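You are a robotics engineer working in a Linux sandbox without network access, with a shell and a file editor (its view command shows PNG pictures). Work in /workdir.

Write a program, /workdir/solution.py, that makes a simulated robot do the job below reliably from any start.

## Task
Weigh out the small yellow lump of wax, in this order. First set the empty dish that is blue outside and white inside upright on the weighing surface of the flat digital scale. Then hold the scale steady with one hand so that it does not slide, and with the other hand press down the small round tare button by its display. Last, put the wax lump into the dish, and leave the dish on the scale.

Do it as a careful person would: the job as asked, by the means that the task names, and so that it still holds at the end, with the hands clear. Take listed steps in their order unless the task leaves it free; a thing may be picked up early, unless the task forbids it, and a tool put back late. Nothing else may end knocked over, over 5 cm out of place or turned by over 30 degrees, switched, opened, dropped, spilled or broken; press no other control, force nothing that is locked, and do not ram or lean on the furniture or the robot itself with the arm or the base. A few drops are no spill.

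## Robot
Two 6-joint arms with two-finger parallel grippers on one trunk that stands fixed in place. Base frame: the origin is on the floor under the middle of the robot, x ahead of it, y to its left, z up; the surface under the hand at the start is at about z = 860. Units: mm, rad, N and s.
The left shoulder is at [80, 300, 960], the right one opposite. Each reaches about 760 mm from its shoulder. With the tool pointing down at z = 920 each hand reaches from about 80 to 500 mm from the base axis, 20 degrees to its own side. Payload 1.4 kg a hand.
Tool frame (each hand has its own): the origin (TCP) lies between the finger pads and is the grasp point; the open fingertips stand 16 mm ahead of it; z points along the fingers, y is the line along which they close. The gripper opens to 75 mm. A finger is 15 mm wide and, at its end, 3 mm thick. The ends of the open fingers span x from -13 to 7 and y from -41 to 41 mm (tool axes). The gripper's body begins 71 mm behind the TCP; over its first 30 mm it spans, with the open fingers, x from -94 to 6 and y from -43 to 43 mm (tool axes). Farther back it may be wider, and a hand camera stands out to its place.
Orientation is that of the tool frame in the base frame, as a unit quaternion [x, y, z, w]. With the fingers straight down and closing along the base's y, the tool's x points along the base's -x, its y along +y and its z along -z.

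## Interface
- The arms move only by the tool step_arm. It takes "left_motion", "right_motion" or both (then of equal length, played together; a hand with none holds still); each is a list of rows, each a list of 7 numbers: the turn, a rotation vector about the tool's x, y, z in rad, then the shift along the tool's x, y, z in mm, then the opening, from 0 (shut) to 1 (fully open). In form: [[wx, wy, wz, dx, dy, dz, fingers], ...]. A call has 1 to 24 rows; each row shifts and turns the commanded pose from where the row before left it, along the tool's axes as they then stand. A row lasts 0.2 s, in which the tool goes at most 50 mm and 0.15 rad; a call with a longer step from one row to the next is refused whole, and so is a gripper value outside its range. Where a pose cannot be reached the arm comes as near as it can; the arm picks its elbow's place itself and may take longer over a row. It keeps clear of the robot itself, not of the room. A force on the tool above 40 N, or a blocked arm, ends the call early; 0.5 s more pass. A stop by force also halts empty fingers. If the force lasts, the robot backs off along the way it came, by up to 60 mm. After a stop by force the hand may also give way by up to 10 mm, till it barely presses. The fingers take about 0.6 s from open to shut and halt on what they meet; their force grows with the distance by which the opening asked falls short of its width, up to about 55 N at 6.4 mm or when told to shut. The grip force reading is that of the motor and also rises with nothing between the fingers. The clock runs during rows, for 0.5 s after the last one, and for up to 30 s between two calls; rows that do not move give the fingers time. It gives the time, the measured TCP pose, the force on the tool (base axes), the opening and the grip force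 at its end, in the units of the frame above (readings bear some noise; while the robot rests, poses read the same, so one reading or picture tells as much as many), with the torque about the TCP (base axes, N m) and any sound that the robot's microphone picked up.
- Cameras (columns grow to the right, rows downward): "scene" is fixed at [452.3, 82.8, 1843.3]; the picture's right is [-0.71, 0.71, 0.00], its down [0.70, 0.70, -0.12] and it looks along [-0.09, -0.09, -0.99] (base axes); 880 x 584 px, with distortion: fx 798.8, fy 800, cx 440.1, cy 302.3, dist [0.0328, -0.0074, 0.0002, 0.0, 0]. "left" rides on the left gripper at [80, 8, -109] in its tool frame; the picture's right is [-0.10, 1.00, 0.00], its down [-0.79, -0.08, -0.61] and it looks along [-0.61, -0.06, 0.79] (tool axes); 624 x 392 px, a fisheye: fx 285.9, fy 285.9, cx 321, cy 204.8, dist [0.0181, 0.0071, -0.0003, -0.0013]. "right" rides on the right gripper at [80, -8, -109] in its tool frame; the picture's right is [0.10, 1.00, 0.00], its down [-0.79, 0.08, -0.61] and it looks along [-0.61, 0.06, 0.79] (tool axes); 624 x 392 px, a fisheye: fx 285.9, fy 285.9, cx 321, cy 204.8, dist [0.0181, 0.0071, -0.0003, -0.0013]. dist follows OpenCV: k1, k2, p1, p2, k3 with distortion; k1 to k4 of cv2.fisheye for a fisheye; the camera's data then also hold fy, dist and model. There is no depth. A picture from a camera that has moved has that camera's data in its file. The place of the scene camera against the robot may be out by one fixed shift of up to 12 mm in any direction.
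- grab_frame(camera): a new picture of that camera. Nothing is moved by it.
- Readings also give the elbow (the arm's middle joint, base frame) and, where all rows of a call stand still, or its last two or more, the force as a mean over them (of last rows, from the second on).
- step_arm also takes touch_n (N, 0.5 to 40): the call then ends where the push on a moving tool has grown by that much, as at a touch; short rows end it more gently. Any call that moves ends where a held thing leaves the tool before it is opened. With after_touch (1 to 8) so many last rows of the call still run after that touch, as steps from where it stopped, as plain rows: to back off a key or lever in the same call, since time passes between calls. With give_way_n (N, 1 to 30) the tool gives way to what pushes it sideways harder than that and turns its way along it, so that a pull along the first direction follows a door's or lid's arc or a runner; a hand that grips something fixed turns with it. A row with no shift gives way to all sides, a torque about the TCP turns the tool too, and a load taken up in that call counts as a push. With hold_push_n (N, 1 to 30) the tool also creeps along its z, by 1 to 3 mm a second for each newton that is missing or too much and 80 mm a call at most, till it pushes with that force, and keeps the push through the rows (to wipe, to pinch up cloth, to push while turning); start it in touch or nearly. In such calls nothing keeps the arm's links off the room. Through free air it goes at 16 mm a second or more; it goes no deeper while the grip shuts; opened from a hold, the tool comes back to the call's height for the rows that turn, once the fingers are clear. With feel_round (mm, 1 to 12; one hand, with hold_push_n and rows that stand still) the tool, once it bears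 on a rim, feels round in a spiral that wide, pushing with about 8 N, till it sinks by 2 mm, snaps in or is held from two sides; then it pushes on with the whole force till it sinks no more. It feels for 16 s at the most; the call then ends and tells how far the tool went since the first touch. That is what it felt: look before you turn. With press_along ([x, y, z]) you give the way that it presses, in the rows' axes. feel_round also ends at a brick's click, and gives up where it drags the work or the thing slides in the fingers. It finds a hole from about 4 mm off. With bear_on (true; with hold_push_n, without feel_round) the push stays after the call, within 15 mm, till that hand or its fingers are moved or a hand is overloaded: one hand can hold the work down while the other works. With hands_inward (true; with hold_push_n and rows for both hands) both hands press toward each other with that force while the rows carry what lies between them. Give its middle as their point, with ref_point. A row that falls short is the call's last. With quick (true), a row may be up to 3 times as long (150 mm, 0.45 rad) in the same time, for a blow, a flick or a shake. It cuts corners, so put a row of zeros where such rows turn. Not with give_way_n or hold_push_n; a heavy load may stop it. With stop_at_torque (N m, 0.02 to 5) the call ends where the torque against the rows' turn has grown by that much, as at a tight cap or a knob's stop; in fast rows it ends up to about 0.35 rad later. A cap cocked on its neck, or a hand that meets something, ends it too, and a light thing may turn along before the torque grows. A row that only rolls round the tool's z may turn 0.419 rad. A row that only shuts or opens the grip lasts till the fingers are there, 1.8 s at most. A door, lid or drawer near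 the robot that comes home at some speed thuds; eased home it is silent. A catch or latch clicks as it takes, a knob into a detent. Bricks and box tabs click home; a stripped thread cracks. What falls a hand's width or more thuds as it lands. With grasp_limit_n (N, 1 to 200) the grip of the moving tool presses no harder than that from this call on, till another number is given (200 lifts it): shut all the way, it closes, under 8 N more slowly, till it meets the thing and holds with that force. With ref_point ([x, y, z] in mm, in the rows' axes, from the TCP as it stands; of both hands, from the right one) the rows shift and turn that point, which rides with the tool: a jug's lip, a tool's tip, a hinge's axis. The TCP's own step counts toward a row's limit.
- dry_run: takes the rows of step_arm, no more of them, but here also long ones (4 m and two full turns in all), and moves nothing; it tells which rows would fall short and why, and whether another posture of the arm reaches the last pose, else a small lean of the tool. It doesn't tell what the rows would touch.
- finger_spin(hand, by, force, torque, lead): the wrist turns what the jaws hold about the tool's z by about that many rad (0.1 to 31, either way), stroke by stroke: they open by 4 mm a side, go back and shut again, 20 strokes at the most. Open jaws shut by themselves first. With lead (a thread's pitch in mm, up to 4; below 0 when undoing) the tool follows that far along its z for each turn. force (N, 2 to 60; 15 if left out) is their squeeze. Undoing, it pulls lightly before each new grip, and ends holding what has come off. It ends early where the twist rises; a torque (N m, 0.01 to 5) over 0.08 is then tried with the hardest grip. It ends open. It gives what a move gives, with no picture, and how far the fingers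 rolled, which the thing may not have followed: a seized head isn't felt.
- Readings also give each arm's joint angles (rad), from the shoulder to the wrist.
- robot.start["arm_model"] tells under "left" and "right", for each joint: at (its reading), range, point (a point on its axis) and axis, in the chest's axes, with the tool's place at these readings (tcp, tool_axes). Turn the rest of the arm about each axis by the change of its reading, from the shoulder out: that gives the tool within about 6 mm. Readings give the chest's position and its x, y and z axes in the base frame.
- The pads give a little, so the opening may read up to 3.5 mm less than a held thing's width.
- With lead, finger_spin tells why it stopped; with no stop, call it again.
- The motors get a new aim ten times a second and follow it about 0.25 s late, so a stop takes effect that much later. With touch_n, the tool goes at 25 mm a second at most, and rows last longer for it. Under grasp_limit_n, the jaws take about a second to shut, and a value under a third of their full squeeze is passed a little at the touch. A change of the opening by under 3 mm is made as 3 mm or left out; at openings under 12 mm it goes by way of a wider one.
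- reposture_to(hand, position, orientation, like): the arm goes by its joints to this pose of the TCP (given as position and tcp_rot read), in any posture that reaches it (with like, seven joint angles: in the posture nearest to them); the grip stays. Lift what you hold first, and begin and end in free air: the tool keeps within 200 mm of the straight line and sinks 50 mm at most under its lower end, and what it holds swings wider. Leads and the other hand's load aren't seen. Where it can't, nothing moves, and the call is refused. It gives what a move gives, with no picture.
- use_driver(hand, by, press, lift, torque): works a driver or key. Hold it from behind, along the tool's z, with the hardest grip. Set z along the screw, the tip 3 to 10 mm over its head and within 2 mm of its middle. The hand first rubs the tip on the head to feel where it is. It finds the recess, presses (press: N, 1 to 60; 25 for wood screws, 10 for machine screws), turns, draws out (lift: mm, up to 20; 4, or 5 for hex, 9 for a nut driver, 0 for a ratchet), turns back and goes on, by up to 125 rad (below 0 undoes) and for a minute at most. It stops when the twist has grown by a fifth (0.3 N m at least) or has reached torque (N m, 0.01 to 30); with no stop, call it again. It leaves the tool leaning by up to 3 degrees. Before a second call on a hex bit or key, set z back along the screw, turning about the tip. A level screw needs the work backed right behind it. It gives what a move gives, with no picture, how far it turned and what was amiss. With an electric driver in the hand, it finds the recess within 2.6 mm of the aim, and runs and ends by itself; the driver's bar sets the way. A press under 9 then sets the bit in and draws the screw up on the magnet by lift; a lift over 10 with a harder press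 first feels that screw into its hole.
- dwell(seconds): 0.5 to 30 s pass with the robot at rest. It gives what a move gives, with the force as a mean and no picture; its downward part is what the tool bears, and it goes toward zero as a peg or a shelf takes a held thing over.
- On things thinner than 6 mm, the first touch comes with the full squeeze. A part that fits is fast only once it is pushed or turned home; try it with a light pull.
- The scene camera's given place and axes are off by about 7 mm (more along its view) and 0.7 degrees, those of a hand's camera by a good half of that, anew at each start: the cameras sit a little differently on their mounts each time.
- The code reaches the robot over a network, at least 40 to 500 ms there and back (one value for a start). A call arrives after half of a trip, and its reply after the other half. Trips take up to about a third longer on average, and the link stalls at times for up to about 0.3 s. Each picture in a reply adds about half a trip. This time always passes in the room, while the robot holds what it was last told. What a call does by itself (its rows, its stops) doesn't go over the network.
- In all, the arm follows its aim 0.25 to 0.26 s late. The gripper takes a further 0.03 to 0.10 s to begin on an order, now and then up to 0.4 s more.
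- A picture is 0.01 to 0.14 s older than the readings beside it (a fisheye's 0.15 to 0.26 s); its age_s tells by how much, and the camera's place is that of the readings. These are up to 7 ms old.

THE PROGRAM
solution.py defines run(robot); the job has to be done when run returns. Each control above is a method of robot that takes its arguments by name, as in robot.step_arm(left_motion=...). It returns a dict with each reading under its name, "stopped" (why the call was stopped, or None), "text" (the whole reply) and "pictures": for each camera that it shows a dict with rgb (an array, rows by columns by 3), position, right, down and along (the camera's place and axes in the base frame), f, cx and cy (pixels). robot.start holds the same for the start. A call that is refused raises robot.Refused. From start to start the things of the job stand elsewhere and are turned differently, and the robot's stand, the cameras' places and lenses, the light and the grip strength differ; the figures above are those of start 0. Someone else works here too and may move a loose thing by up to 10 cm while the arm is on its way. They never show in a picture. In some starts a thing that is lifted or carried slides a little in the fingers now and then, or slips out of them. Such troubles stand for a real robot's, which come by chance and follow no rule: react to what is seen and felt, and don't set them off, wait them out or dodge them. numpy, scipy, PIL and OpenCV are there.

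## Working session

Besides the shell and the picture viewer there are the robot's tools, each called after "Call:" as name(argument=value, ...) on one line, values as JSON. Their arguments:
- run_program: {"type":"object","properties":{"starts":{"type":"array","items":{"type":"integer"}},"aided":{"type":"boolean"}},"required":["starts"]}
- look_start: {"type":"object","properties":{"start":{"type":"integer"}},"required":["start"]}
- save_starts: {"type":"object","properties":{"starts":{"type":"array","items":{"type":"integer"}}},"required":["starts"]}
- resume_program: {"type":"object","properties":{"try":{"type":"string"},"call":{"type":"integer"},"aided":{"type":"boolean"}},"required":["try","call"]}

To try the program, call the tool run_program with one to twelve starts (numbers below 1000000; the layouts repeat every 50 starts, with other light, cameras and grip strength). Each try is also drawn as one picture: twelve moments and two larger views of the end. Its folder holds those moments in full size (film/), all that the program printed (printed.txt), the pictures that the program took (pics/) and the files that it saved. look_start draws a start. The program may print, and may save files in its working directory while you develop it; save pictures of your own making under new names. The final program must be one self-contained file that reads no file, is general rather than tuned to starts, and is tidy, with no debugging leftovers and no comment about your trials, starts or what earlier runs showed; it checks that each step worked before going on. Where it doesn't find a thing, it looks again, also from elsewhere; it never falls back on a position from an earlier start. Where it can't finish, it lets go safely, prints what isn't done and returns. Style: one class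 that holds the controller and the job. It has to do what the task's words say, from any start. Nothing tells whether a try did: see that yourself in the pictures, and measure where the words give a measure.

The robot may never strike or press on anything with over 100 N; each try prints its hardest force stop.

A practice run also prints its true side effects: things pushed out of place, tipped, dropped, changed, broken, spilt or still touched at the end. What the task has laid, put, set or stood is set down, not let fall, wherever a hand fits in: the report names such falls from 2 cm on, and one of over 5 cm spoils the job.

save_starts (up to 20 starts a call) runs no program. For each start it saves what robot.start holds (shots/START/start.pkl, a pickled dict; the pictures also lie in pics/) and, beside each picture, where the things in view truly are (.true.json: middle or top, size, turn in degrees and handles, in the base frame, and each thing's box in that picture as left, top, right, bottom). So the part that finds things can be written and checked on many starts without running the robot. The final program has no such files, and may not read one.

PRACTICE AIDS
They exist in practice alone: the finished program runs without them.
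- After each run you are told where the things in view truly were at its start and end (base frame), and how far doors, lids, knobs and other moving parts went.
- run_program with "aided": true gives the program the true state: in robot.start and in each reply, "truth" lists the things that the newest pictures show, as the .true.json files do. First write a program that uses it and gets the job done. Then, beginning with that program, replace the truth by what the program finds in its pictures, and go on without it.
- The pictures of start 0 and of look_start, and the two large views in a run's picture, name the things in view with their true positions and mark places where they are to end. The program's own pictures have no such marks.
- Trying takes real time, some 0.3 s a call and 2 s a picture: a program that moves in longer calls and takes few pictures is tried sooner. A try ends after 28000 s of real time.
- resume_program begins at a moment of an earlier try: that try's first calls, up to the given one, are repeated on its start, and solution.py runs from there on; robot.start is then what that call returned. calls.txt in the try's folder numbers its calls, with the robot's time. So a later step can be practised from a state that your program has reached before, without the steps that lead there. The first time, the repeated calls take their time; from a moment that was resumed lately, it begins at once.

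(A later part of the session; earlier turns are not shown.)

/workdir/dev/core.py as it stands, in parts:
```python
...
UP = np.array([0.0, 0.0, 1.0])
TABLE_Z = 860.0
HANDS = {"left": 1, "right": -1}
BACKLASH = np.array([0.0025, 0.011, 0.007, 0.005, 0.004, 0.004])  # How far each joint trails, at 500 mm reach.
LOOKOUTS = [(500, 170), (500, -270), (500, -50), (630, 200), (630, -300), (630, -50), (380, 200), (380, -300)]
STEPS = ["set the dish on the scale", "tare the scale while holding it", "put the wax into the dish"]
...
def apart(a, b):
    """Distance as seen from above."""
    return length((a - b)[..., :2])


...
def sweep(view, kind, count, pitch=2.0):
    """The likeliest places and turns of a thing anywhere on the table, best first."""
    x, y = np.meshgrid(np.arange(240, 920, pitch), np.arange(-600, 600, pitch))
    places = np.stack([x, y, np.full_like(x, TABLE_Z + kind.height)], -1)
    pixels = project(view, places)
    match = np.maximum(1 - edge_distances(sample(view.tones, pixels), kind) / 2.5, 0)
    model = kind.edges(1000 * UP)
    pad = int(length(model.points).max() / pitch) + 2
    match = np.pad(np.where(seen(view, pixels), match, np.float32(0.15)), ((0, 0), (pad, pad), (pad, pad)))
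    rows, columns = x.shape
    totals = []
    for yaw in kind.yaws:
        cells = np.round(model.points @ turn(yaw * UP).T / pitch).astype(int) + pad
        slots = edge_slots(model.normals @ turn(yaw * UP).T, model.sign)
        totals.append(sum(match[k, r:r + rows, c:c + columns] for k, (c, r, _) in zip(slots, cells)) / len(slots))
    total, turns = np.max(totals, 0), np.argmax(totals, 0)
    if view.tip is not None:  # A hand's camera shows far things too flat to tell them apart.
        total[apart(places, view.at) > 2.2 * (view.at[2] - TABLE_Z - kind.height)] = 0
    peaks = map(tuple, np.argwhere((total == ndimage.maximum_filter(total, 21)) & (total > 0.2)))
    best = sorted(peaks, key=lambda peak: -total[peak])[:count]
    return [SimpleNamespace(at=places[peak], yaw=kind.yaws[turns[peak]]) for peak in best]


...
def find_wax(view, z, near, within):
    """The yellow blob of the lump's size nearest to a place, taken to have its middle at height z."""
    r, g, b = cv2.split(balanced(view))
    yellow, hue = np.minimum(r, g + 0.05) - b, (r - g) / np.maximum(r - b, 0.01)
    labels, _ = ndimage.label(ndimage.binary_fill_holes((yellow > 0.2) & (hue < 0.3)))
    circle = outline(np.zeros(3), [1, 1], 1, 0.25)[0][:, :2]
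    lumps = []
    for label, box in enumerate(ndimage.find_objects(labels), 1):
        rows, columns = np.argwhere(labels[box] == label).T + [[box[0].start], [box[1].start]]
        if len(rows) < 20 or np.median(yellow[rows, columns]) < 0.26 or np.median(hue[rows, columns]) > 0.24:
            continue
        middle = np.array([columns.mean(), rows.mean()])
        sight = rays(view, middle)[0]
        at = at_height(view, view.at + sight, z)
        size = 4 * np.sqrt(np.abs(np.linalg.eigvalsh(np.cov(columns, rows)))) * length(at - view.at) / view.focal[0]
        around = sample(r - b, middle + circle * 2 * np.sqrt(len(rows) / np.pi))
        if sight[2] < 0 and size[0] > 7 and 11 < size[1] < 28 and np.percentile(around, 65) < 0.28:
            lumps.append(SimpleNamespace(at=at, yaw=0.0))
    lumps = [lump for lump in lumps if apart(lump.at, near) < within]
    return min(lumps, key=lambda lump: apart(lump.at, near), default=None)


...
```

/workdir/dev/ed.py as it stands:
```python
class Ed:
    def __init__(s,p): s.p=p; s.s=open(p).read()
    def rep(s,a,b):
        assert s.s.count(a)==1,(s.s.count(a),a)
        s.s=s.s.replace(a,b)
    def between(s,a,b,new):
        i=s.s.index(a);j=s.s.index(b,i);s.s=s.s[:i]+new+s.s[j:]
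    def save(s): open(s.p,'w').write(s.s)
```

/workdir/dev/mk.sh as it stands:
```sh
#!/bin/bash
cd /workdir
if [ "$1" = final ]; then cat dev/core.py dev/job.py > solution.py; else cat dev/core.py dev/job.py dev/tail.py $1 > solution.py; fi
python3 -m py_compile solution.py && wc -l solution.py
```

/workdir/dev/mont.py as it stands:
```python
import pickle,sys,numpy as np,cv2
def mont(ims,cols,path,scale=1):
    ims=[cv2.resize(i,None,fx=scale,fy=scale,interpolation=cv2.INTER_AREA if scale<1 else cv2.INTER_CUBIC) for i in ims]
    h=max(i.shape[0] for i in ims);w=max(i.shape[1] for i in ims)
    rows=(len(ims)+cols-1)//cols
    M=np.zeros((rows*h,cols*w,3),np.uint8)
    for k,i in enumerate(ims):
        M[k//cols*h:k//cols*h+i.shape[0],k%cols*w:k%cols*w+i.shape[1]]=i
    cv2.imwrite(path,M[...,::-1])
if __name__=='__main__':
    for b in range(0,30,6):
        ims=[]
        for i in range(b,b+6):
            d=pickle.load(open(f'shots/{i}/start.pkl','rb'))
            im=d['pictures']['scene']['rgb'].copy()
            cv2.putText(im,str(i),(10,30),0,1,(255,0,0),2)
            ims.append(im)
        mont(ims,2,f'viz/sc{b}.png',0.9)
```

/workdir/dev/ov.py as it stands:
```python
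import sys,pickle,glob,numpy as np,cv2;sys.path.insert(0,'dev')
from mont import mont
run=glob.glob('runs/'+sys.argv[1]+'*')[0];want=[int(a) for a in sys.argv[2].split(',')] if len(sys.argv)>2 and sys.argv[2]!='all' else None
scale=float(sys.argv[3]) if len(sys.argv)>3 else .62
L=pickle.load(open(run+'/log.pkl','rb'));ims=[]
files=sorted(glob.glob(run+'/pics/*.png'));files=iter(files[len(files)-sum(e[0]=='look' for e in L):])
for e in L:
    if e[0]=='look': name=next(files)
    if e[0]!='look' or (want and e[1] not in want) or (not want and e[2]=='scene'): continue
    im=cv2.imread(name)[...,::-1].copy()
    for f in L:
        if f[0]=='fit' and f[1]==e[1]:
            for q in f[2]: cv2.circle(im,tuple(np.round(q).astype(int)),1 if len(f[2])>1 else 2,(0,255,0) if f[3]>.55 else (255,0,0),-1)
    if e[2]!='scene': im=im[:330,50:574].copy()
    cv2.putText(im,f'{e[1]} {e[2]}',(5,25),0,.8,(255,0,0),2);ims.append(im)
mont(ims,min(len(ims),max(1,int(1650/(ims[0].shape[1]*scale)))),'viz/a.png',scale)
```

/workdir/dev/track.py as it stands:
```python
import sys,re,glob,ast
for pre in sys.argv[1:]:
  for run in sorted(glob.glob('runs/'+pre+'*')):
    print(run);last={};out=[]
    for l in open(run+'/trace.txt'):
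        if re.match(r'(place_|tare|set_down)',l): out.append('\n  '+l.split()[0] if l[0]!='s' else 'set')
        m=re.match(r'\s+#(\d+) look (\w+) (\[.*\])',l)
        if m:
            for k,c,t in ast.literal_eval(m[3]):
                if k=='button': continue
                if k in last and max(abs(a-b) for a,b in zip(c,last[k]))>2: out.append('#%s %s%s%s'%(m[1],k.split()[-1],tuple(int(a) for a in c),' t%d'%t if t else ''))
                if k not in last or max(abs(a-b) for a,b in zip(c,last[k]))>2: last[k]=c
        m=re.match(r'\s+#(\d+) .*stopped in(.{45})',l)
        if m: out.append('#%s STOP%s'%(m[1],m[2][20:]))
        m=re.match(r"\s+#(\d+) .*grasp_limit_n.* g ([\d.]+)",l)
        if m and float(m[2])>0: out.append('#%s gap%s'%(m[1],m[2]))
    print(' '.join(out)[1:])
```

Call:
run_program(starts=[53,70], aided=true)

```text
start 53: the program ran to its end; ended at 401 s after 141 calls; force stops 0; side effects: none; picture: runs/025_start53/film.png
truly, at the start (base frame, mm): weighing dish middle [603.0, 134.0, 875.0], turned 89.0 degrees; pigment scale pan top [566.0, -66.0, 878.0], turned -89.0 degrees; pigment scale middle [548.0, -66.0, 869.0], turned -89.0 degrees; pigment scale tare button middle [463.0, -122.0, 879.0], slid to -0.0 (shut 0.0, open 2.0); wax lump middle [479.0, -275.0, 865.0], turned 179.0 degrees; recipe card middle [530.0, -680.0, 860.0], its own corners [[488.0, -619.0, 860.0], [497.0, -746.0, 860.0], [572.0, -741.0, 860.0], [563.0, -614.0, 860.0]], 100% lying open; white tissue middle [797.0, -174.0, 861.0], its own corners [[768.0, -100.0, 861.0], [727.0, -212.0, 860.0], [825.0, -248.0, 860.0], [866.0, -136.0, 862.0]], 100% lying open; pigment spoon middle [800.0, 325.0, 867.0], turned 5.0 degrees; batch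 stamp middle [680.0, -620.0, 899.0], turned -90.0 degrees; lilac tissue middle [799.0, -153.0, 860.0], its own corners [[777.0, -76.0, 860.0], [726.0, -184.0, 860.0], [821.0, -229.0, 860.0], [872.0, -121.0, 860.0]], 100% lying open; birch painting panel middle [830.0, -420.0, 869.0], turned -94.0 degrees
truly, at the end (base frame, mm): weighing dish middle [576.0, -79.0, 893.0], turned 62.0 degrees; pigment scale pan top [566.0, -66.0, 878.0], turned -89.0 degrees; pigment scale middle [548.0, -66.0, 869.0], turned -89.0 degrees; pigment scale tare button middle [463.0, -122.0, 879.0], slid to -0.0 (shut 0.0, open 2.0); wax lump middle [576.0, -77.0, 891.0], turned -153.0 degrees; recipe card middle [530.0, -680.0, 860.0], its own corners [[488.0, -619.0, 860.0], [497.0, -746.0, 860.0], [572.0, -741.0, 860.0], [563.0, -614.0, 860.0]], 100% lying open; ink pad middle [580.0, -850.0, 868.0], turned -90.0 degrees
truly, parts that move: pigment scale tare button slides from 0 (shut) to 2 (open) mm: -0 at the start, -0 to 2 on the way, -0 at the end
The wax is weighed out.

start 70: the program ran to its end; ended at 1448 s after 440 calls; force stops 0; side effects: none; picture: runs/025_start70/film.png
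truly, at the start (base frame, mm): weighing dish middle [722.0, 70.0, 875.0], turned -65.0 degrees; pigment scale pan top [607.0, -110.0, 878.0], turned -92.0 degrees; pigment scale middle [589.0, -109.0, 869.0], turned -92.0 degrees; pigment scale tare button middle [501.0, -161.0, 879.0], slid to -0.0 (shut 0.0, open 2.0); wax lump middle [505.0, -377.0, 865.0], turned 42.0 degrees; white tissue middle [797.0, -274.0, 861.0], its own corners [[768.0, -200.0, 861.0], [727.0, -312.0, 860.0], [825.0, -348.0, 860.0], [866.0, -236.0, 862.0]], 100% lying open; lilac tissue middle [799.0, -253.0, 860.0], its own corners [[777.0, -176.0, 860.0], [726.0, -284.0, 860.0], [821.0, -329.0, 860.0], [872.0, -221.0, 860.0]], 100% lying open; granite grinding slab middle [815.0, 385.0, 870.0], turned -87.0 degrees; porcelain muller middle [735.0, 560.0, 911.0], turned -90.0 degrees; pigment spoon middle [800.0, 225.0, 867.0], turned 5.0 degrees; pencil middle [821.0, -192.0, 863.0], turned 157.0 degrees
truly, at the end (base frame, mm): weighing dish middle [606.0, -115.0, 893.0], turned -78.0 degrees; pigment scale pan top [607.0, -110.0, 878.0], turned -92.0 degrees; pigment scale middle [589.0, -109.0, 869.0], turned -92.0 degrees; pigment scale tare button middle [501.0, -161.0, 879.0], slid to -0.0 (shut 0.0, open 2.0); wax lump middle [607.0, -109.0, 891.0], turned -2.0 degrees; recipe card middle [530.0, -780.0, 860.0], its own corners [[488.0, -719.0, 860.0], [497.0, -846.0, 860.0], [572.0, -841.0, 860.0], [563.0, -714.0, 860.0]], 100% lying open; batch stamp middle [680.0, -720.0, 899.0], turned -90.0 degrees; porcelain muller middle [735.0, 560.0, 911.0], turned -90.0 degrees
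truly, parts that move: pigment scale tare button slides from 0 (shut) to 2 (open) mm: -0 at the start, -0 to 2 on the way, -0 at the end
Trouble: the way leads out of the right arm's reach.
Trouble: the way leads out of the right arm's reach.
Trouble: the way leads out of the right arm's reach.
Trouble: the way leads out of the right arm's reach.
Trouble: the way leads out of the right arm's reach.
Trouble: the way leads out of the right arm's reach.
Trouble: the way leads out of the right arm's reach.
The wax is weighed out.
```

```bash
cd /workdir; python3 dev/track.py 025
```

```text
runs/025_start53
  place_dish #29 gap12.5 #35 dish(563, -44, 912) t1 #37 dish(566, -70, 910) t1 set #43 dish(574, -75, 893) 
  tare 
  place_wax #111 gap15.4 #118 lump(526, -155, 927) t27 #121 lump(577, -67, 923) t29 set #129 dish(576, -79, 893) #129 lump(576, -77, 891)
runs/025_start70
  place_dish #27 gap11.6 #33 dish(600, -70, 920) t7 #35 dish(594, -104, 921) t10 set #41 dish(605, -112, 893) 
  tare 
  place_wax 
  place_wax 
  place_wax 
  place_wax 
  place_wax 
  place_wax 
  place_wax 
  place_wax #403 gap14.5 #411 lump(569, -189, 932) t34 #414 lump(607, -112, 930) t36 set #422 dish(606, -115, 893) #422 lump(607, -109, 891)
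```

```bash
cd /workdir; sed -n '/^tare/,$p' runs/025_start70/trace.txt | grep 'look\|find_wax\|place_wax\|text_w' | sed 's/ \[(.*//; s/^ *//; s/yaw=0.00//' | sed -n 5,32p | tr '\n' ';'
```

```text
#84 look scene;find_wax  -> None;#88 look left;find_wax  -> None;#94 look right;text_width  -> 29.50;find_wax  -> None;#100 look right;text_width  -> None;find_wax  -> None;#106 look right;text_width  -> 28.50;find_wax  -> None;#112 look right;text_width  -> 28.50;find_wax  -> None;#118 look left;find_wax  -> <at=[985.4 -89.2 880. ] >;place_wax ;#122 look scene;find_wax  -> None;#126 look left;find_wax  -> None;#132 look right;text_width  -> 31.00;find_wax  -> None;#138 look right;text_width  -> 28.50;
```

```bash
cd /workdir; python3 dev/ov.py 025_start70 94,100,106,112,118,88 1.0
```

```text
(no output)
```

View /workdir/viz/a.png

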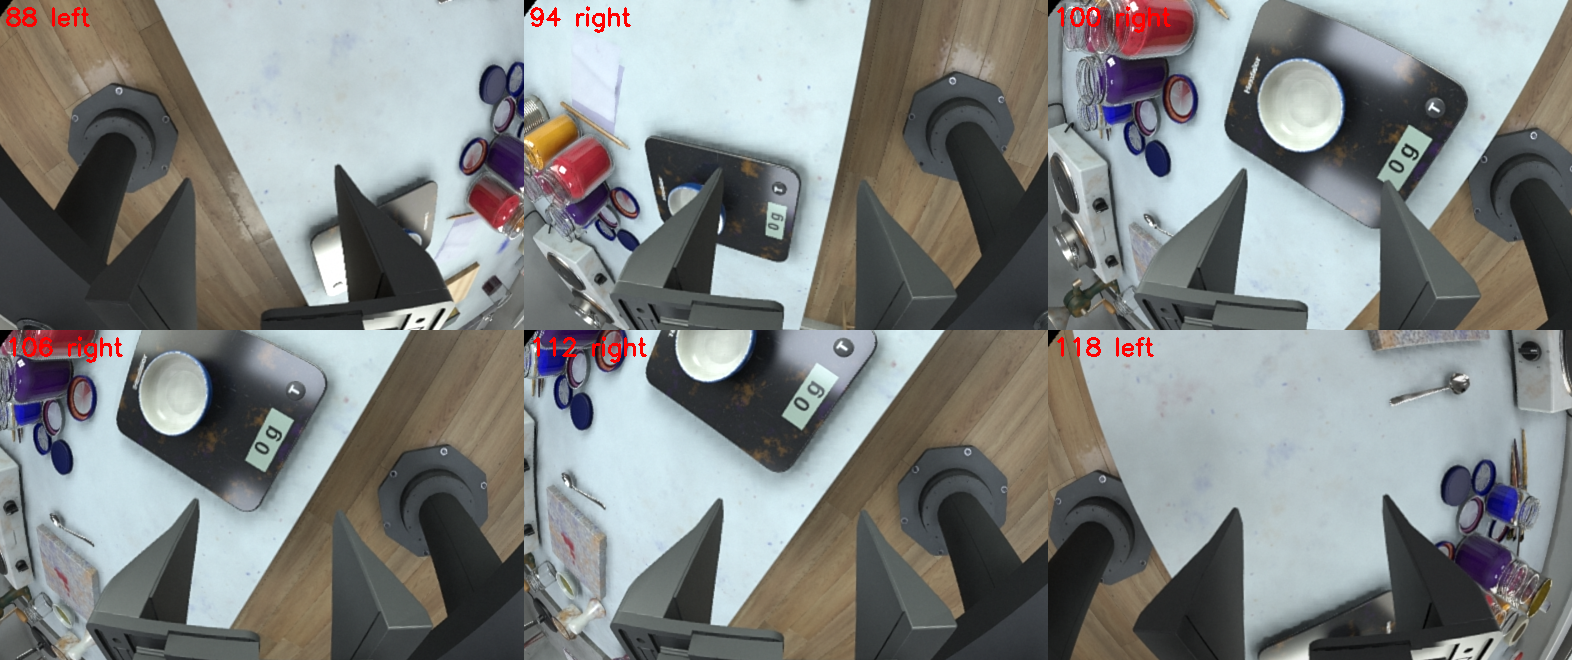

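```bash
cd /workdir; python3 - <<'E'
import sys;sys.path.insert(0,'dev')
from ed import Ed
c=Ed('dev/core.py')
c.between('LOOKOUTS =','STEPS =','LOOKOUTS = [(560, -380), (560, 260), (560, -220), (560, 100), (560, -60), (440, -380), (440, 260), (640, -140)]\n')
c.rep('''TABLE_Z = 860.0
''','''TABLE_Z = 860.0
FARTHEST = 800.0  # No hand gets at a thing farther ahead than this.
''')
c.rep('''    lumps = [lump for lump in lumps if apart(lump.at, near) < within]''','''    lumps = [lump for lump in lumps if apart(lump.at, near) < within and lump.at[0] < FARTHEST]''')
c.rep('np.arange(240, 920, pitch)','np.arange(240, FARTHEST + 120, pitch)')
c.rep('''    if view.tip is not None:  # A hand's camera shows far things too flat to tell them apart.
''','''    total[x > FARTHEST + 40] = 0
    if view.tip is not None:  # A hand's camera shows far things too flat to tell them apart.
''')
c.save()
E
dev/mk.sh
```

```text
1065 solution.py
```

Call:
run_program(starts=[63,51,54,56,57,59,64,66], aided=true)

```text
start 63: the program ran to its end; ended at 285 s after 125 calls; force stops 0; side effects: none; picture: runs/026_start63/film.png
truly, at the start (base frame, mm): weighing dish middle [537.0, 252.0, 875.0], turned 177.0 degrees; pigment scale pan top [560.0, -10.0, 878.0], turned -56.0 degrees; pigment scale middle [545.0, -20.0, 869.0], turned -56.0 degrees; pigment scale tare button middle [504.0, -114.0, 879.0], slid to -0.0 (shut 0.0, open 2.0); wax lump middle [584.0, -190.0, 865.0], turned 49.0 degrees; recipe card middle [530.0, -680.0, 860.0], its own corners [[488.0, -619.0, 860.0], [497.0, -746.0, 860.0], [572.0, -741.0, 860.0], [563.0, -614.0, 860.0]], 100% lying open; white tissue middle [797.0, -174.0, 861.0], its own corners [[768.0, -100.0, 861.0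], [727.0, -212.0, 860.0], [825.0, -248.0, 860.0], [866.0, -136.0, 862.0]], 100% lying open; batch stamp middle [680.0, -620.0, 899.0], turned -90.0 degrees; pigment spoon middle [800.0, 325.0, 867.0], turned 5.0 degrees; lilac tissue middle [799.0, -153.0, 860.0], its own corners [[777.0, -76.0, 860.0], [726.0, -184.0, 860.0], [821.0, -229.0, 860.0], [872.0, -121.0, 860.0]], 100% lying open; birch painting panel middle [830.0, -420.0, 869.0], turned -94.0 degrees
truly, at the end (base frame, mm): weighing dish middle [544.0, -21.0, 893.0], turned 155.0 degrees; pigment scale pan top [560.0, -10.0, 878.0], turned -56.0 degrees; pigment scale middle [545.0, -20.0, 869.0], turned -56.0 degrees; pigment scale tare button middle [504.0, -114.0, 879.0], slid to -0.0 (shut 0.0, open 2.0); wax lump middle [549.0, -18.0, 891.0], turned 72.0 degrees; recipe card middle [530.0, -680.0, 860.0], its own corners [[488.0, -619.0, 860.0], [497.0, -746.0, 860.0], [572.0, -741.0, 860.0], [563.0, -614.0, 860.0]], 100% lying open; batch stamp middle [680.0, -620.0, 899.0], turned -90.0 degrees; mortar middle [586.0, 810.0, 905.0], turned -60.0 degrees; ink pad middle [580.0, -850.0, 868.0], turned -90.0 degrees
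truly, parts that move: pigment scale tare button slides from 0 (shut) to 2 (open) mm: -0 at the start, -0 to 2 on the way, -0 at the end
The wax is weighed out.

start 51: the program ran to its end; ended at 218 s after 93 calls; force stops 0; side effects: none; picture: runs/026_start51/film.png
truly, at the start (base frame, mm): weighing dish middle [650.0, 117.0, 875.0], turned 4.0 degrees; pigment scale pan top [563.0, -110.0, 878.0], turned -112.0 degrees; pigment scale middle [546.0, -103.0, 869.0], turned -112.0 degrees; pigment scale tare button middle [446.0, -121.0, 879.0], slid to -0.0 (shut 0.0, open 2.0); wax lump middle [539.0, -276.0, 865.0], turned 64.0 degrees; white tissue middle [797.0, -224.0, 861.0], its own corners [[768.0, -150.0, 861.0], [727.0, -262.0, 860.0], [825.0, -298.0, 860.0], [866.0, -186.0, 862.0]], 100% lying open; lilac tissue middle [799.0, -203.0, 860.0], its own corners [[777.0, -126.0, 860.0], [726.0, -234.0, 860.0], [821.0, -279.0, 860.0], [872.0, -171.0, 860.0]], 100% lying open; pigment spoon middle [800.0, 275.0, 867.0], turned 5.0 degrees; granite grinding slab middle [815.0, 435.0, 870.0], turned -87.0 degrees
truly, at the end (base frame, mm): weighing dish middle [569.0, -108.0, 893.0], turned -16.0 degrees; pigment scale pan top [563.0, -110.0, 878.0], turned -112.0 degrees; pigment scale middle [546.0, -103.0, 869.0], turned -112.0 degrees; pigment scale tare button middle [446.0, -121.0, 879.0], slid to -0.0 (shut 0.0, open 2.0); wax lump middle [562.0, -108.0, 893.0], turned 34.0 degrees; recipe card middle [530.0, -730.0, 860.0], its own corners [[488.0, -669.0, 860.0], [497.0, -796.0, 860.0], [572.0, -791.0, 860.0], [563.0, -664.0, 860.0]], 100% lying open; mortar middle [586.0, 760.0, 905.0], turned -60.0 degrees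; batch stamp middle [680.0, -670.0, 899.0], turned -90.0 degrees
truly, parts that move: pigment scale tare button slides from 0 (shut) to 2 (open) mm: -0 at the start, -0 to 2 on the way, -0 at the end
Trouble: a thing was moved as the hand came near.
The wax is weighed out.

start 54: the program ran to its end; ended at 241 s after 97 calls; force stops 0; side effects: none; picture: runs/026_start54/film.png
truly, at the start (base frame, mm): weighing dish middle [572.0, 181.0, 875.0], turned -1.0 degrees; pigment scale pan top [546.0, -24.0, 878.0], turned -101.0 degrees; pigment scale middle [528.0, -21.0, 869.0], turned -101.0 degrees; pigment scale tare button middle [433.0, -58.0, 879.0], slid to -0.0 (shut 0.0, open 2.0); wax lump middle [450.0, -206.0, 865.0], turned -44.0 degrees; white tissue middle [747.0, -224.0, 861.0], its own corners [[718.0, -150.0, 861.0], [677.0, -262.0, 860.0], [775.0, -298.0, 860.0], [816.0, -186.0, 862.0]], 100% lying open; lilac tissue middle [749.0, -203.0, 860.0], its own corners [[727.0, -126.0, 860.0], [676.0, -234.0, 860.0], [771.0, -279.0, 860.0], [822.0, -171.0, 860.0]], 100% lying open; pigment spoon middle [750.0, 275.0, 867.0], turned 5.0 degrees; granite grinding slab middle [765.0, 435.0, 870.0], turned -87.0 degrees; pencil middle [771.0, -142.0, 863.0], turned 157.0 degrees; birch painting panel middle [780.0, -470.0, 869.0], turned -94.0 degrees; porcelain muller middle [685.0, 610.0, 911.0], turned -90.0 degrees; navy jar lid middle [784.0, 131.0, 865.0], turned -90.0 degrees; batch stamp middle [630.0, -670.0, 899.0], turned -90.0 degrees; recipe card middle [480.0, -730.0, 860.0], its own corners [[438.0, -669.0, 860.0], [447.0, -796.0, 860.0], [522.0, -791.0, 860.0], [513.0, -664.0, 860.0]], 100% lying open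; red pigment jar middle [782.0, -83.0, 917.0], turned -90.0 degrees
truly, at the end (base frame, mm): weighing dish middle [553.0, -32.0, 893.0], turned -25.0 degrees; pigment scale pan top [546.0, -25.0, 878.0], turned -101.0 degrees; pigment scale middle [528.0, -21.0, 869.0], turned -101.0 degrees; pigment scale tare button middle [433.0, -59.0, 879.0], slid to -0.0 (shut 0.0, open 2.0); wax lump middle [551.0, -25.0, 890.0], turned 66.0 degrees; recipe card middle [480.0, -730.0, 860.0], its own corners [[438.0, -669.0, 860.0], [447.0, -796.0, 860.0], [522.0, -791.0, 860.0], [513.0, -664.0, 860.0]], 100% lying open; batch stamp middle [630.0, -670.0, 899.0], turned -90.0 degrees; porcelain muller middle [685.0, 610.0, 911.0], turned -90.0 degrees; ink pad middle [530.0, -900.0, 868.0], turned -90.0 degrees
truly, parts that move: pigment scale tare button slides from 0 (shut) to 2 (open) mm: -0 at the start, -0 to 2 on the way, -0 at the end
Trouble: the right hand was stopped (stopped in row 5 (right hand): the held thing left the tool; the commanded pose is now the measured one).
The wax is weighed out.

start 56: the program ran to its end; ended at 209 s after 92 calls; force stops 0; side effects: none; picture: runs/026_start56/film.png
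truly, at the start (base frame, mm): weighing dish middle [437.0, 244.0, 875.0], turned -24.0 degrees; pigment scale pan top [496.0, -20.0, 878.0], turned -101.0 degrees; pigment scale middle [478.0, -17.0, 869.0], turned -101.0 degrees; pigment scale tare button middle [383.0, -55.0, 879.0], slid to -0.0 (shut 0.0, open 2.0); wax lump middle [599.0, -236.0, 865.0], turned 153.0 degrees; white tissue middle [747.0, -174.0, 861.0], its own corners [[718.0, -100.0, 861.0], [677.0, -212.0, 860.0], [775.0, -248.0, 860.0], [816.0, -136.0, 862.0]], 100% lying open; lilac tissue middle [749.0, -153.0, 860.0], its own corners [[727.0, -76.0, 860.0], [676.0, -184.0, 860.0], [771.0, -229.0, 860.0], [822.0, -121.0, 860.0]], 100% lying open; recipe card middle [480.0, -680.0, 860.0], its own corners [[438.0, -619.0, 860.0], [447.0, -746.0, 860.0], [522.0, -741.0, 860.0], [513.0, -614.0, 860.0]], 100% lying open; batch stamp middle [630.0, -620.0, 899.0], turned -90.0 degrees; birch painting panel middle [780.0, -420.0, 869.0], turned -94.0 degrees; pencil middle [771.0, -92.0, 863.0], turned 157.0 degrees
truly, at the end (base frame, mm): weighing dish middle [506.0, -29.0, 893.0], turned -52.0 degrees; pigment scale pan top [496.0, -21.0, 878.0], turned -101.0 degrees; pigment scale middle [478.0, -17.0, 869.0], turned -101.0 degrees; pigment scale tare button middle [383.0, -55.0, 879.0], slid to -0.0 (shut 0.0, open 2.0); wax lump middle [512.0, -26.0, 891.0], turned -93.0 degrees; recipe card middle [480.0, -680.0, 860.0], its own corners [[438.0, -619.0, 860.0], [447.0, -746.0, 860.0], [522.0, -741.0, 860.0], [513.0, -614.0, 860.0]], 100% lying open; mortar middle [536.0, 810.0, 905.0], turned -60.0 degrees; ink pad middle [530.0, -850.0, 868.0], turned -90.0 degrees; porcelain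 muller middle [685.0, 660.0, 911.0], turned -90.0 degrees
truly, parts that move: pigment scale tare button slides from 0 (shut) to 2 (open) mm: -0 at the start, -0 to 2 on the way, -0 at the end
The wax is weighed out.

start 57: the program ran to its end; ended at 180 s after 80 calls; force stops 0; side effects: none; picture: runs/026_start57/film.png
truly, at the start (base frame, mm): weighing dish middle [485.0, 156.0, 875.0], turned -168.0 degrees; pigment scale pan top [583.0, -17.0, 878.0], turned -81.0 degrees; pigment scale middle [565.0, -20.0, 869.0], turned -81.0 degrees; pigment scale tare button middle [488.0, -87.0, 879.0], slid to -0.0 (shut 0.0, open 2.0); wax lump middle [481.0, -244.0, 865.0], turned -105.0 degrees; recipe card middle [530.0, -680.0, 860.0], its own corners [[488.0, -619.0, 860.0], [497.0, -746.0, 860.0], [572.0, -741.0, 860.0], [563.0, -614.0, 860.0]], 100% lying open; white tissue middle [797.0, -174.0, 861.0], its own corners [[768.0, -100.0, 861.0], [727.0, -212.0, 860.0], [825.0, -248.0, 860.0], [866.0, -136.0, 862.0]], 100% lying open; pigment spoon middle [800.0, 325.0, 867.0], turned 5.0 degrees; batch stamp middle [680.0, -620.0, 899.0], turned -90.0 degrees; lilac tissue middle [799.0, -153.0, 860.0], its own corners [[777.0, -76.0, 860.0], [726.0, -184.0, 860.0], [821.0, -229.0, 860.0], [872.0, -121.0, 860.0]], 100% lying open
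truly, at the end (base frame, mm): weighing dish middle [588.0, -15.0, 893.0], turned 179.0 degrees; pigment scale pan top [583.0, -17.0, 878.0], turned -81.0 degrees; pigment scale middle [565.0, -20.0, 869.0], turned -81.0 degrees; pigment scale tare button middle [488.0, -87.0, 879.0], slid to -0.0 (shut 0.0, open 2.0); wax lump middle [599.0, -10.0, 891.0], turned -131.0 degrees; recipe card middle [530.0, -680.0, 860.0], its own corners [[488.0, -619.0, 860.0], [497.0, -746.0, 860.0], [572.0, -741.0, 860.0], [563.0, -614.0, 860.0]], 100% lying open; batch stamp middle [680.0, -620.0, 899.0], turned -90.0 degrees; ink pad middle [580.0, -850.0, 868.0], turned -90.0 degrees
truly, parts that move: pigment scale tare button slides from 0 (shut) to 2 (open) mm: -0 at the start, -0 to 2 on the way, -0 at the end
The wax is weighed out.

start 59: the program ran to its end; ended at 186 s after 85 calls; force stops 0; side effects: none; picture: runs/026_start59/film.png
truly, at the start (base frame, mm): weighing dish middle [661.0, 196.0, 875.0], turned -151.0 degrees; pigment scale pan top [513.0, -2.0, 878.0], turned -55.0 degrees; pigment scale middle [498.0, -12.0, 869.0], turned -55.0 degrees; pigment scale tare button middle [460.0, -107.0, 879.0], slid to -0.0 (shut 0.0, open 2.0); wax lump middle [458.0, -293.0, 865.0], turned -103.0 degrees; white tissue middle [747.0, -174.0, 861.0], its own corners [[718.0, -100.0, 861.0], [677.0, -212.0, 860.0], [775.0, -248.0, 860.0], [816.0, -136.0, 862.0]], 100% lying open; pigment spoon middle [750.0, 325.0, 867.0], turned 5.0 degrees; lilac tissue middle [749.0, -153.0, 860.0], its own corners [[727.0, -76.0, 860.0], [676.0, -184.0, 860.0], [771.0, -229.0, 860.0], [822.0, -121.0, 860.0]], 100% lying open; recipe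 card middle [480.0, -680.0, 860.0], its own corners [[438.0, -619.0, 860.0], [447.0, -746.0, 860.0], [522.0, -741.0, 860.0], [513.0, -614.0, 860.0]], 100% lying open; batch stamp middle [630.0, -620.0, 899.0], turned -90.0 degrees; birch painting panel middle [780.0, -420.0, 869.0], turned -94.0 degrees; navy jar lid middle [784.0, 181.0, 865.0], turned -90.0 degrees; granite grinding slab middle [765.0, 485.0, 870.0], turned -87.0 degrees; red-stained jar lid middle [747.0, 63.0, 865.0], turned 90.0 degrees; pencil middle [771.0, -92.0, 863.0], turned 157.0 degrees
truly, at the end (base frame, mm): weighing dish middle [515.0, -1.0, 893.0], turned -177.0 degrees; pigment scale pan top [513.0, -2.0, 878.0], turned -54.0 degrees; pigment scale middle [498.0, -12.0, 869.0], turned -54.0 degrees; pigment scale tare button middle [460.0, -107.0, 879.0], slid to -0.0 (shut 0.0, open 2.0); wax lump middle [513.0, -2.0, 891.0], turned -72.0 degrees; recipe card middle [480.0, -680.0, 860.0], its own corners [[438.0, -619.0, 860.0], [447.0, -746.0, 860.0], [522.0, -741.0, 860.0], [513.0, -614.0, 860.0]], 100% lying open; batch stamp middle [630.0, -620.0, 899.0], turned -90.0 degrees; ink pad middle [530.0, -850.0, 868.0], turned -90.0 degrees
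truly, parts that move: pigment scale tare button slides from 0 (shut) to 2 (open) mm: -0 at the start, -0 to 2 on the way, -0 at the end
The wax is weighed out.

start 64: the program ran to its end; ended at 231 s after 103 calls; force stops 0; side effects: none; picture: runs/026_start64/film.png
truly, at the start (base frame, mm): weighing dish middle [500.0, 236.0, 875.0], turned 126.0 degrees; pigment scale pan top [549.0, -42.0, 878.0], turned -77.0 degrees; pigment scale middle [531.0, -46.0, 869.0], turned -77.0 degrees; pigment scale tare button middle [459.0, -119.0, 879.0], slid to -0.0 (shut 0.0, open 2.0); wax lump middle [413.0, -210.0, 865.0], turned 1.0 degrees; white tissue middle [747.0, -224.0, 861.0], its own corners [[718.0, -150.0, 861.0], [677.0, -262.0, 860.0], [775.0, -298.0, 860.0], [816.0, -186.0, 862.0]], 100% lying open; lilac tissue middle [749.0, -203.0, 860.0], its own corners [[727.0, -126.0, 860.0], [676.0, -234.0, 860.0], [771.0, -279.0, 860.0], [822.0, -171.0, 860.0]], 100% lying open; pigment spoon middle [750.0, 275.0, 867.0], turned 5.0 degrees; granite grinding slab middle [765.0, 435.0, 870.0], turned -87.0 degrees; pencil middle [771.0, -142.0, 863.0], turned 157.0 degrees; birch painting panel middle [780.0, -470.0, 869.0], turned -94.0 degrees; navy jar lid middle [784.0, 131.0, 865.0], turned -90.0 degrees; porcelain muller middle [685.0, 610.0, 911.0], turned -90.0 degrees; batch stamp middle [630.0, -670.0, 899.0], turned -90.0 degrees; recipe card middle [480.0, -730.0, 860.0], its own corners [[438.0, -669.0, 860.0], [447.0, -796.0, 860.0], [522.0, -791.0, 860.0], [513.0, -664.0, 860.0]], 100% lying open; red pigment jar middle [782.0, -83.0, 917.0], turned -90.0 degrees
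truly, at the end (base frame, mm): weighing dish middle [561.0, -38.0, 893.0], turned 109.0 degrees; pigment scale pan top [549.0, -42.0, 878.0], turned -77.0 degrees; pigment scale middle [531.0, -46.0, 869.0], turned -77.0 degrees; pigment scale tare button middle [460.0, -119.0, 879.0], slid to -0.0 (shut 0.0, open 2.0); wax lump middle [563.0, -34.0, 891.0], turned 14.0 degrees; recipe card middle [480.0, -730.0, 860.0], its own corners [[438.0, -669.0, 860.0], [447.0, -796.0, 860.0], [522.0, -791.0, 860.0], [513.0, -664.0, 860.0]], 100% lying open; batch stamp middle [630.0, -670.0, 899.0], turned -90.0 degrees; porcelain muller middle [685.0, 610.0, 911.0], turned -90.0 degrees
truly, parts that move: pigment scale tare button slides from 0 (shut) to 2 (open) mm: -0 at the start, -0 to 2 on the way, -0 at the end
Trouble: the scale or the dish was moved.
The wax is weighed out.

start 66: the program ran to its end; ended at 208 s after 92 calls; force stops 0; side effects: none; picture: runs/026_start66/film.png
truly, at the start (base frame, mm): weighing dish middle [505.0, 241.0, 875.0], turned -83.0 degrees; pigment scale pan top [562.0, 10.0, 878.0], turned -93.0 degrees; pigment scale middle [544.0, 11.0, 869.0], turned -93.0 degrees; pigment scale tare button middle [455.0, -39.0, 879.0], slid to -0.0 (shut 0.0, open 2.0); wax lump middle [562.0, -219.0, 865.0], turned -124.0 degrees; white tissue middle [747.0, -174.0, 861.0], its own corners [[718.0, -100.0, 861.0], [677.0, -212.0, 860.0], [775.0, -248.0, 860.0], [816.0, -136.0, 862.0]], 100% lying open; pigment spoon middle [750.0, 325.0, 867.0], turned 5.0 degrees; lilac tissue middle [749.0, -153.0, 860.0], its own corners [[727.0, -76.0, 860.0], [676.0, -184.0, 860.0], [771.0, -229.0, 860.0], [822.0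, -121.0, 860.0]], 100% lying open; recipe card middle [480.0, -680.0, 860.0], its own corners [[438.0, -619.0, 860.0], [447.0, -746.0, 860.0], [522.0, -741.0, 860.0], [513.0, -614.0, 860.0]], 100% lying open; batch stamp middle [630.0, -620.0, 899.0], turned -90.0 degrees; birch painting panel middle [780.0, -420.0, 869.0], turned -94.0 degrees; navy jar lid middle [784.0, 181.0, 865.0], turned -90.0 degrees; granite grinding slab middle [765.0, 485.0, 870.0], turned -87.0 degrees; red-stained jar lid middle [747.0, 63.0, 865.0], turned 90.0 degrees; pencil middle [771.0, -92.0, 863.0], turned 157.0 degrees
truly, at the end (base frame, mm): weighing dish middle [572.0, -4.0, 893.0], turned -109.0 degrees; pigment scale pan top [562.0, 10.0, 878.0], turned -93.0 degrees; pigment scale middle [544.0, 11.0, 869.0], turned -93.0 degrees; pigment scale tare button middle [455.0, -40.0, 879.0], slid to -0.0 (shut 0.0, open 2.0); wax lump middle [582.0, 5.0, 891.0], turned 158.0 degrees; recipe card middle [480.0, -680.0, 860.0], its own corners [[438.0, -619.0, 860.0], [447.0, -746.0, 860.0], [522.0, -741.0, 860.0], [513.0, -614.0, 860.0]], 100% lying open; mortar middle [536.0, 810.0, 905.0], turned -60.0 degrees; ink pad middle [530.0, -850.0, 868.0], turned -90.0 degrees; porcelain muller middle [685.0, 660.0, 911.0], turned -90.0 degrees
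truly, parts that move: pigment scale tare button slides from 0 (shut) to 2 (open) mm: -0 at the start, -0 to 2 on the way, -0 at the end
Trouble: a thing was moved as the hand came near.
The wax is weighed out.
```

```bash
cd /workdir; python3 dev/track.py 026
```

```text
runs/026_start51
  place_dish #11 dish(613, 45, 875) 
  place_dish #25 gap12.9 #31 dish(562, -113, 916) t5 set #37 dish(569, -111, 893) 
  tare 
  place_wax #75 gap9.9 #82 lump(548, -195, 931) t90 #85 lump(557, -116, 929) t90 set #93 dish(569, -108, 893) #93 lump(562, -108, 893) t75
runs/026_start54
  place_dish #15 gap12.0 #21 dish(546, -25, 912) t2 set #27 dish(551, -30, 893) 
  tare 
  place_wax #62 gap16.8 #66 STOP the held thing left the  #69 lump(462, -215, 864) t157 
  place_wax #79 gap8.8 #86 lump(517, -111, 930) t88 #89 lump(557, -27, 927) t89 set #97 lump(551, -25, 890) t157
runs/026_start56
  place_dish #15 gap3.5 #21 dish(507, -18, 913) t6 #23 dish(500, -23, 907) t6 set #29 dish(506, -27, 893) 
  tare 
  place_wax #72 gap16.8 #82 lump(540, -99, 933) t48 #85 lump(509, -25, 929) t48 set #92 lump(512, -26, 891)
runs/026_start57
  place_dish #15 gap11.5 #20 dish(586, -15, 911) t1 set #26 dish(591, -18, 893) 
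  tare 
  place_wax #61 gap15.0 #69 lump(552, -91, 941) t39 #72 lump(592, -17, 935) t39 set #80 dish(588, -15, 893) #80 lump(599, -10, 891)
runs/026_start59
  place_dish #15 gap13.2 #23 dish(507, 6, 910) t6 #25 dish(512, -1, 915) t6 set #31 dish(517, -5, 893) 
  tare 
  place_wax #67 gap16.4 #75 lump(504, -86, 928) t31 #78 lump(515, -3, 924) t31 set #85 dish(515, -1, 893) #85 lump(513, -2, 891)
runs/026_start63
  place_dish #15 gap11.0 #22 dish(563, -14, 912) t4 set #28 dish(571, -20, 893) 
  tare #53 dish(541, -19, 893) 
  place_wax #100 gap15.1 #108 lump(577, -72, 931) t14 #111 lump(545, -23, 926) t14 set #119 dish(544, -21, 893) #119 lump(549, -18, 891)
runs/026_start64
  place_dish #15 gap4.1 #22 dish(557, -36, 911) t6 set #28 dish(561, -40, 893) 
  tare 
  tare 
  place_wax #85 gap14.9 #93 lump(509, -101, 926) t32 #96 lump(564, -42, 929) t32 set #103 lump(563, -34, 891)
runs/026_start66
  place_dish #11 dish(561, 187, 875) 
  place_dish #25 gap11.5 #31 dish(565, 5, 914) t7 set #37 dish(571, 0, 893) 
  tare 
  place_wax #74 gap17.2 #81 lump(572, -83, 935) t49 #84 lump(569, 1, 929) t49 set #92 dish(572, -4, 893) #92 lump(582, 5, 891)
```

```bash
cd /workdir; sed -n '/^tare/,/#6[0-9] /p' runs/026_start63/trace.txt | grep -v 'tip in\|has_dish' | sed "s/, ('x lump.*//; s/^ *//" | cut -c1-200 | head -48; echo; sed -n '/^tare/,/^withdraw/p' runs/026_start64/trace.txt | grep 'look\|fit\|has_d\|withd' | sed "s/, ('x lump.*//; s/^ *//" | head -20
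```

```text
tare 
two_hand_postures  -> (<tcp=[431.4 -24.2 892.6] axes=R(slant 14 hd -87 x[-1.  -0.3  0.1]) cost=4.83>,<tcp=[ 489.9 -125.1  895.6] axes=R(slant 14 hd 68 x[-0.8  0.6  0.1]) cost=4.84>)
#29 t72.8 l 4 {'grasp_limit_n': 25} [294.8 516.4 961.2] F [-0.4  0.  -0.5] g 0.0 37.4  
move left [430.4  -6.6 962.6] R(slant 14 hd -87 x[-1.  -0.3  0.1]) {'within': 8.0}
#30 t78.2 l 24  [428.1  11.  965.6] F [-8.2  4.8 -4. ] g 0.0 37.4  
#31 t79.5 l 4  [432.3  -4.4 965.4] F [-5.8  4.6 -1.9] g 0.0 37.5  
#32 look left [('g dish', [571.0, -20.0, 893.0], 0)
fit SCALE -> <at=[546.5 -17.  878.4] yaw=-0.95 mark=0.53 share=0.70>
fit SCALE -> <at=[546.6 -17.  878.4] yaw=-0.95 mark=0.54 share=0.70>
fit SCALE -> <at=[ 401.4 -119.8  880.2] yaw=2.19 mark=0.35 share=0.43>
fit SCALE -> <at=[547.  -17.  878.3] yaw=-0.95 mark=0.59 share=0.83>
fit DISH -> <at=[577.4 -18.8 905.1] yaw=0.00 mark=0.35 share=0.21>
fit DISH -> <at=[380.8 -56.2 892.3] yaw=0.00 mark=0.21 share=0.23>
fit DISH -> <at=[696.1 135.1 890.2] yaw=0.00 mark=0.31 share=0.28>
fit DISH -> <at=[ 392.5 -333.7  889.2] yaw=0.00 mark=0.20 share=0.24>
move left [445.4  -7.1 922.9] R(slant 14 hd -87 x[-1.  -0.3  0.1]) {'within': 8.0}
#33 t85.0 l 5  [443.1  -8.  923.1] F [-5.2  1.9 -1.2] g 0.0 37.0  
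#34 look left [('g dish', [571.0, -20.0, 893.0], 0)
fit SCALE -> <at=[547.3 -15.6 882. ] yaw=-0.94 mark=0.58 share=0.78>
fit DISH -> <at=[577.  -11.8 910.9] yaw=0.00 mark=0.31 share=0.07>
fit DISH -> <at=[480.3 -40.4 918.4] yaw=0.00 mark=0.28 share=0.39>
fit DISH -> <at=[609.5  90.4 912.7] yaw=0.00 mark=0.35 share=0.38>
fit DISH -> <at=[482.4 -42.  922.6] yaw=0.00 mark=0.29 share=0.36>
move left [446.2 -14.3 908.6] R(slant 14 hd -87 x[-1.  -0.3  0.1]) {'within': 2.5, 'pace': 10.0}
#35 t88.1 l 5  [446.2 -13.1 907.2] F [-2.6  2.7 -0.1] g 0.0 36.8  
bear_down left 6 12 {'bear_on': True}
#36 t91.5 l 14 {'hold_push_n': 6, 'bear_on': True} [447.3 -14.2 895.8] F [ 6.6 -2.   6.7] g 0.0 37.4  
#37 t96.4 r 4 {'grasp_limit_n': 25} [ 303.8 -522.9  966. ] F [0.  0.4 0.8] g 0.0 9.8  
move right [ 501.  -129.6  965.6] R(slant 14 hd 68 x[-0.8  0.6  0.1]) {'within': 8.0}
#38 t101.6 r 23  [ 499.5 -130.7  968.5] F [-11.8  -3.1  -4.3] g 0.0 10.3  
#39 look right [('g dish', [571.0, -20.0, 893.0], 0)
fit SCALE -> <at=[549.  -12.3 879.8] yaw=-0.96 mark=0.64 share=0.94>
fit DISH -> <at=[570.7 -13.8 914.3] yaw=0.00 mark=0.79 share=0.98>
move right [ 504.5 -116.2  927.5] R(slant 14 hd 68 x[-0.8  0.6  0.1]) {'within': 8.0}
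#40 t104.1 r 5  [ 503.3 -115.   927.1] F [ 1.9 -0.3  0.8] g 0.0 10.5  
#41 look right [('g dish', [571.0, -20.0, 893.0], 0)
fit SCALE -> <at=[548.3 -10.6 882.6] yaw=-0.96 mark=0.62 share=0.93>
fit DISH -> <at=[571.1 -13.1 915. ] yaw=0.00 mark=0.75 share=0.92>
move right [ 506.7 -107.5  912.2] R(slant 14 hd 68 x[-0.8  0.6  0.1]) {'within': 2.5, 'pace': 10.0}
#42 t106.5 r 5  [ 506.7 -107.6  911.1] F [6.5 1.1 2. ] g 0.0 10.2  
bear_down right 5 12 
#43 t109.9 r 14 {'hold_push_n': 5} [ 506.7 -107.6  897.5] F [9.4 0.9 6.8] g 0.0 9.5  
move right [ 506.7 -107.6  927.5] {'within': 6.0, 'pace': 15.0}
#44 t111.5 r 5  [ 506.9 -106.8  919.4] F [-9.  -2.5 -1.9] g 0.0 10.2  
#45 t112.6 r 3  [ 507.1 -109.3  927.8] F [-3.6 -2.3 -2.1] g 0.0 10.3  
withdraw 
move right [ 505.9 -112.4  955. ] 
#47 t115.6 r 4  [ 505.8 -111.   955.3] F [-3.8 -0.7 -2.2] g 0.0 10.6  

#32 look left [('g dish', [561.0, -40.0, 893.0], 0)
fit SCALE -> <at=[534.2 -55.7 885. ] yaw=-1.32 mark=0.66 share=0.92>
fit DISH -> <at=[564.7 -48.6 908.6] yaw=0.00 mark=0.57 share=0.78>
has_dish_colours  -> True
#34 look left [('g dish', [561.0, -40.0, 893.0], 0)
fit SCALE -> <at=[533.7 -57.4 883.6] yaw=-1.33 mark=0.63 share=0.90>
fit DISH -> <at=[563.8 -49.6 913.8] yaw=0.00 mark=0.40 share=0.56>
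has_dish_colours  -> True
fit DISH -> <at=[451.3 -31.3 898.9] yaw=0.00 mark=0.25 share=0.27>
fit DISH -> <at=[603.7 -59.7 901.7] yaw=0.00 mark=0.41 share=0.67>
fit DISH -> <at=[641.2 109.3 893.6] yaw=0.00 mark=0.36 share=0.38>
has_dish_colours  -> True
withdraw 
#42 look left [('g dish', [561.0, -40.0, 893.0], 0)
fit SCALE -> <at=[533.6 -55.7 885.2] yaw=-1.32 mark=0.66 share=0.93>
fit DISH -> <at=[564.4 -49.2 908.6] yaw=0.00 mark=0.56 share=0.78>
has_dish_colours  -> True
#44 look left [('g dish', [561.0, -40.0, 893.0], 0)
fit SCALE -> <at=[533.4 -56.7 882.3] yaw=-1.32 mark=0.65 share=0.90>
fit DISH -> <at=[569.8 -51.6 906.1] yaw=0.00 mark=0.41 share=0.62>
```

```bash
cd /workdir; ls; ls dev; wc -l dev/core.py dev/job.py dev/tail.py; cat dev/mk.sh
```

```text
__pycache__
dev
pics
runs
shots
solution.py
start0
viz
cam.py
core.py
core_b1.py
core_b2.py
disp.py
ed.py
exp10.py
exp11.py
exp1_body.py
exp2.py
exp3.py
exp4.py
exp5.py
exp6.py
exp7.py
exp8.py
exp9.py
exp_head.py
exp_pre.py
job.py
job_b1.py
kin.py
mk.sh
mont.py
ov.py
plot.py
show.py
summ.py
t1.py
t10.py
t11.py
t12.py
t13.py
t14.py
t15.py
t16.py
t17.py
t18.py
t19.py
t2.py
t20.py
t21.py
t22.py
t23.py
t3.py
t4.py
t5.py
t6.py
t7.py
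t8.py
t9.py
tail.py
tr.sh
track.py
v0.py
v1.py
  505 dev/core.py
  486 dev/job.py
   74 dev/tail.py
 1065 total
#!/bin/bash
cd /workdir
if [ "$1" = final ]; then cat dev/core.py dev/job.py > solution.py; else cat dev/core.py dev/job.py dev/tail.py $1 > solution.py; fi
python3 -m py_compile solution.py && wc -l solution.py
```

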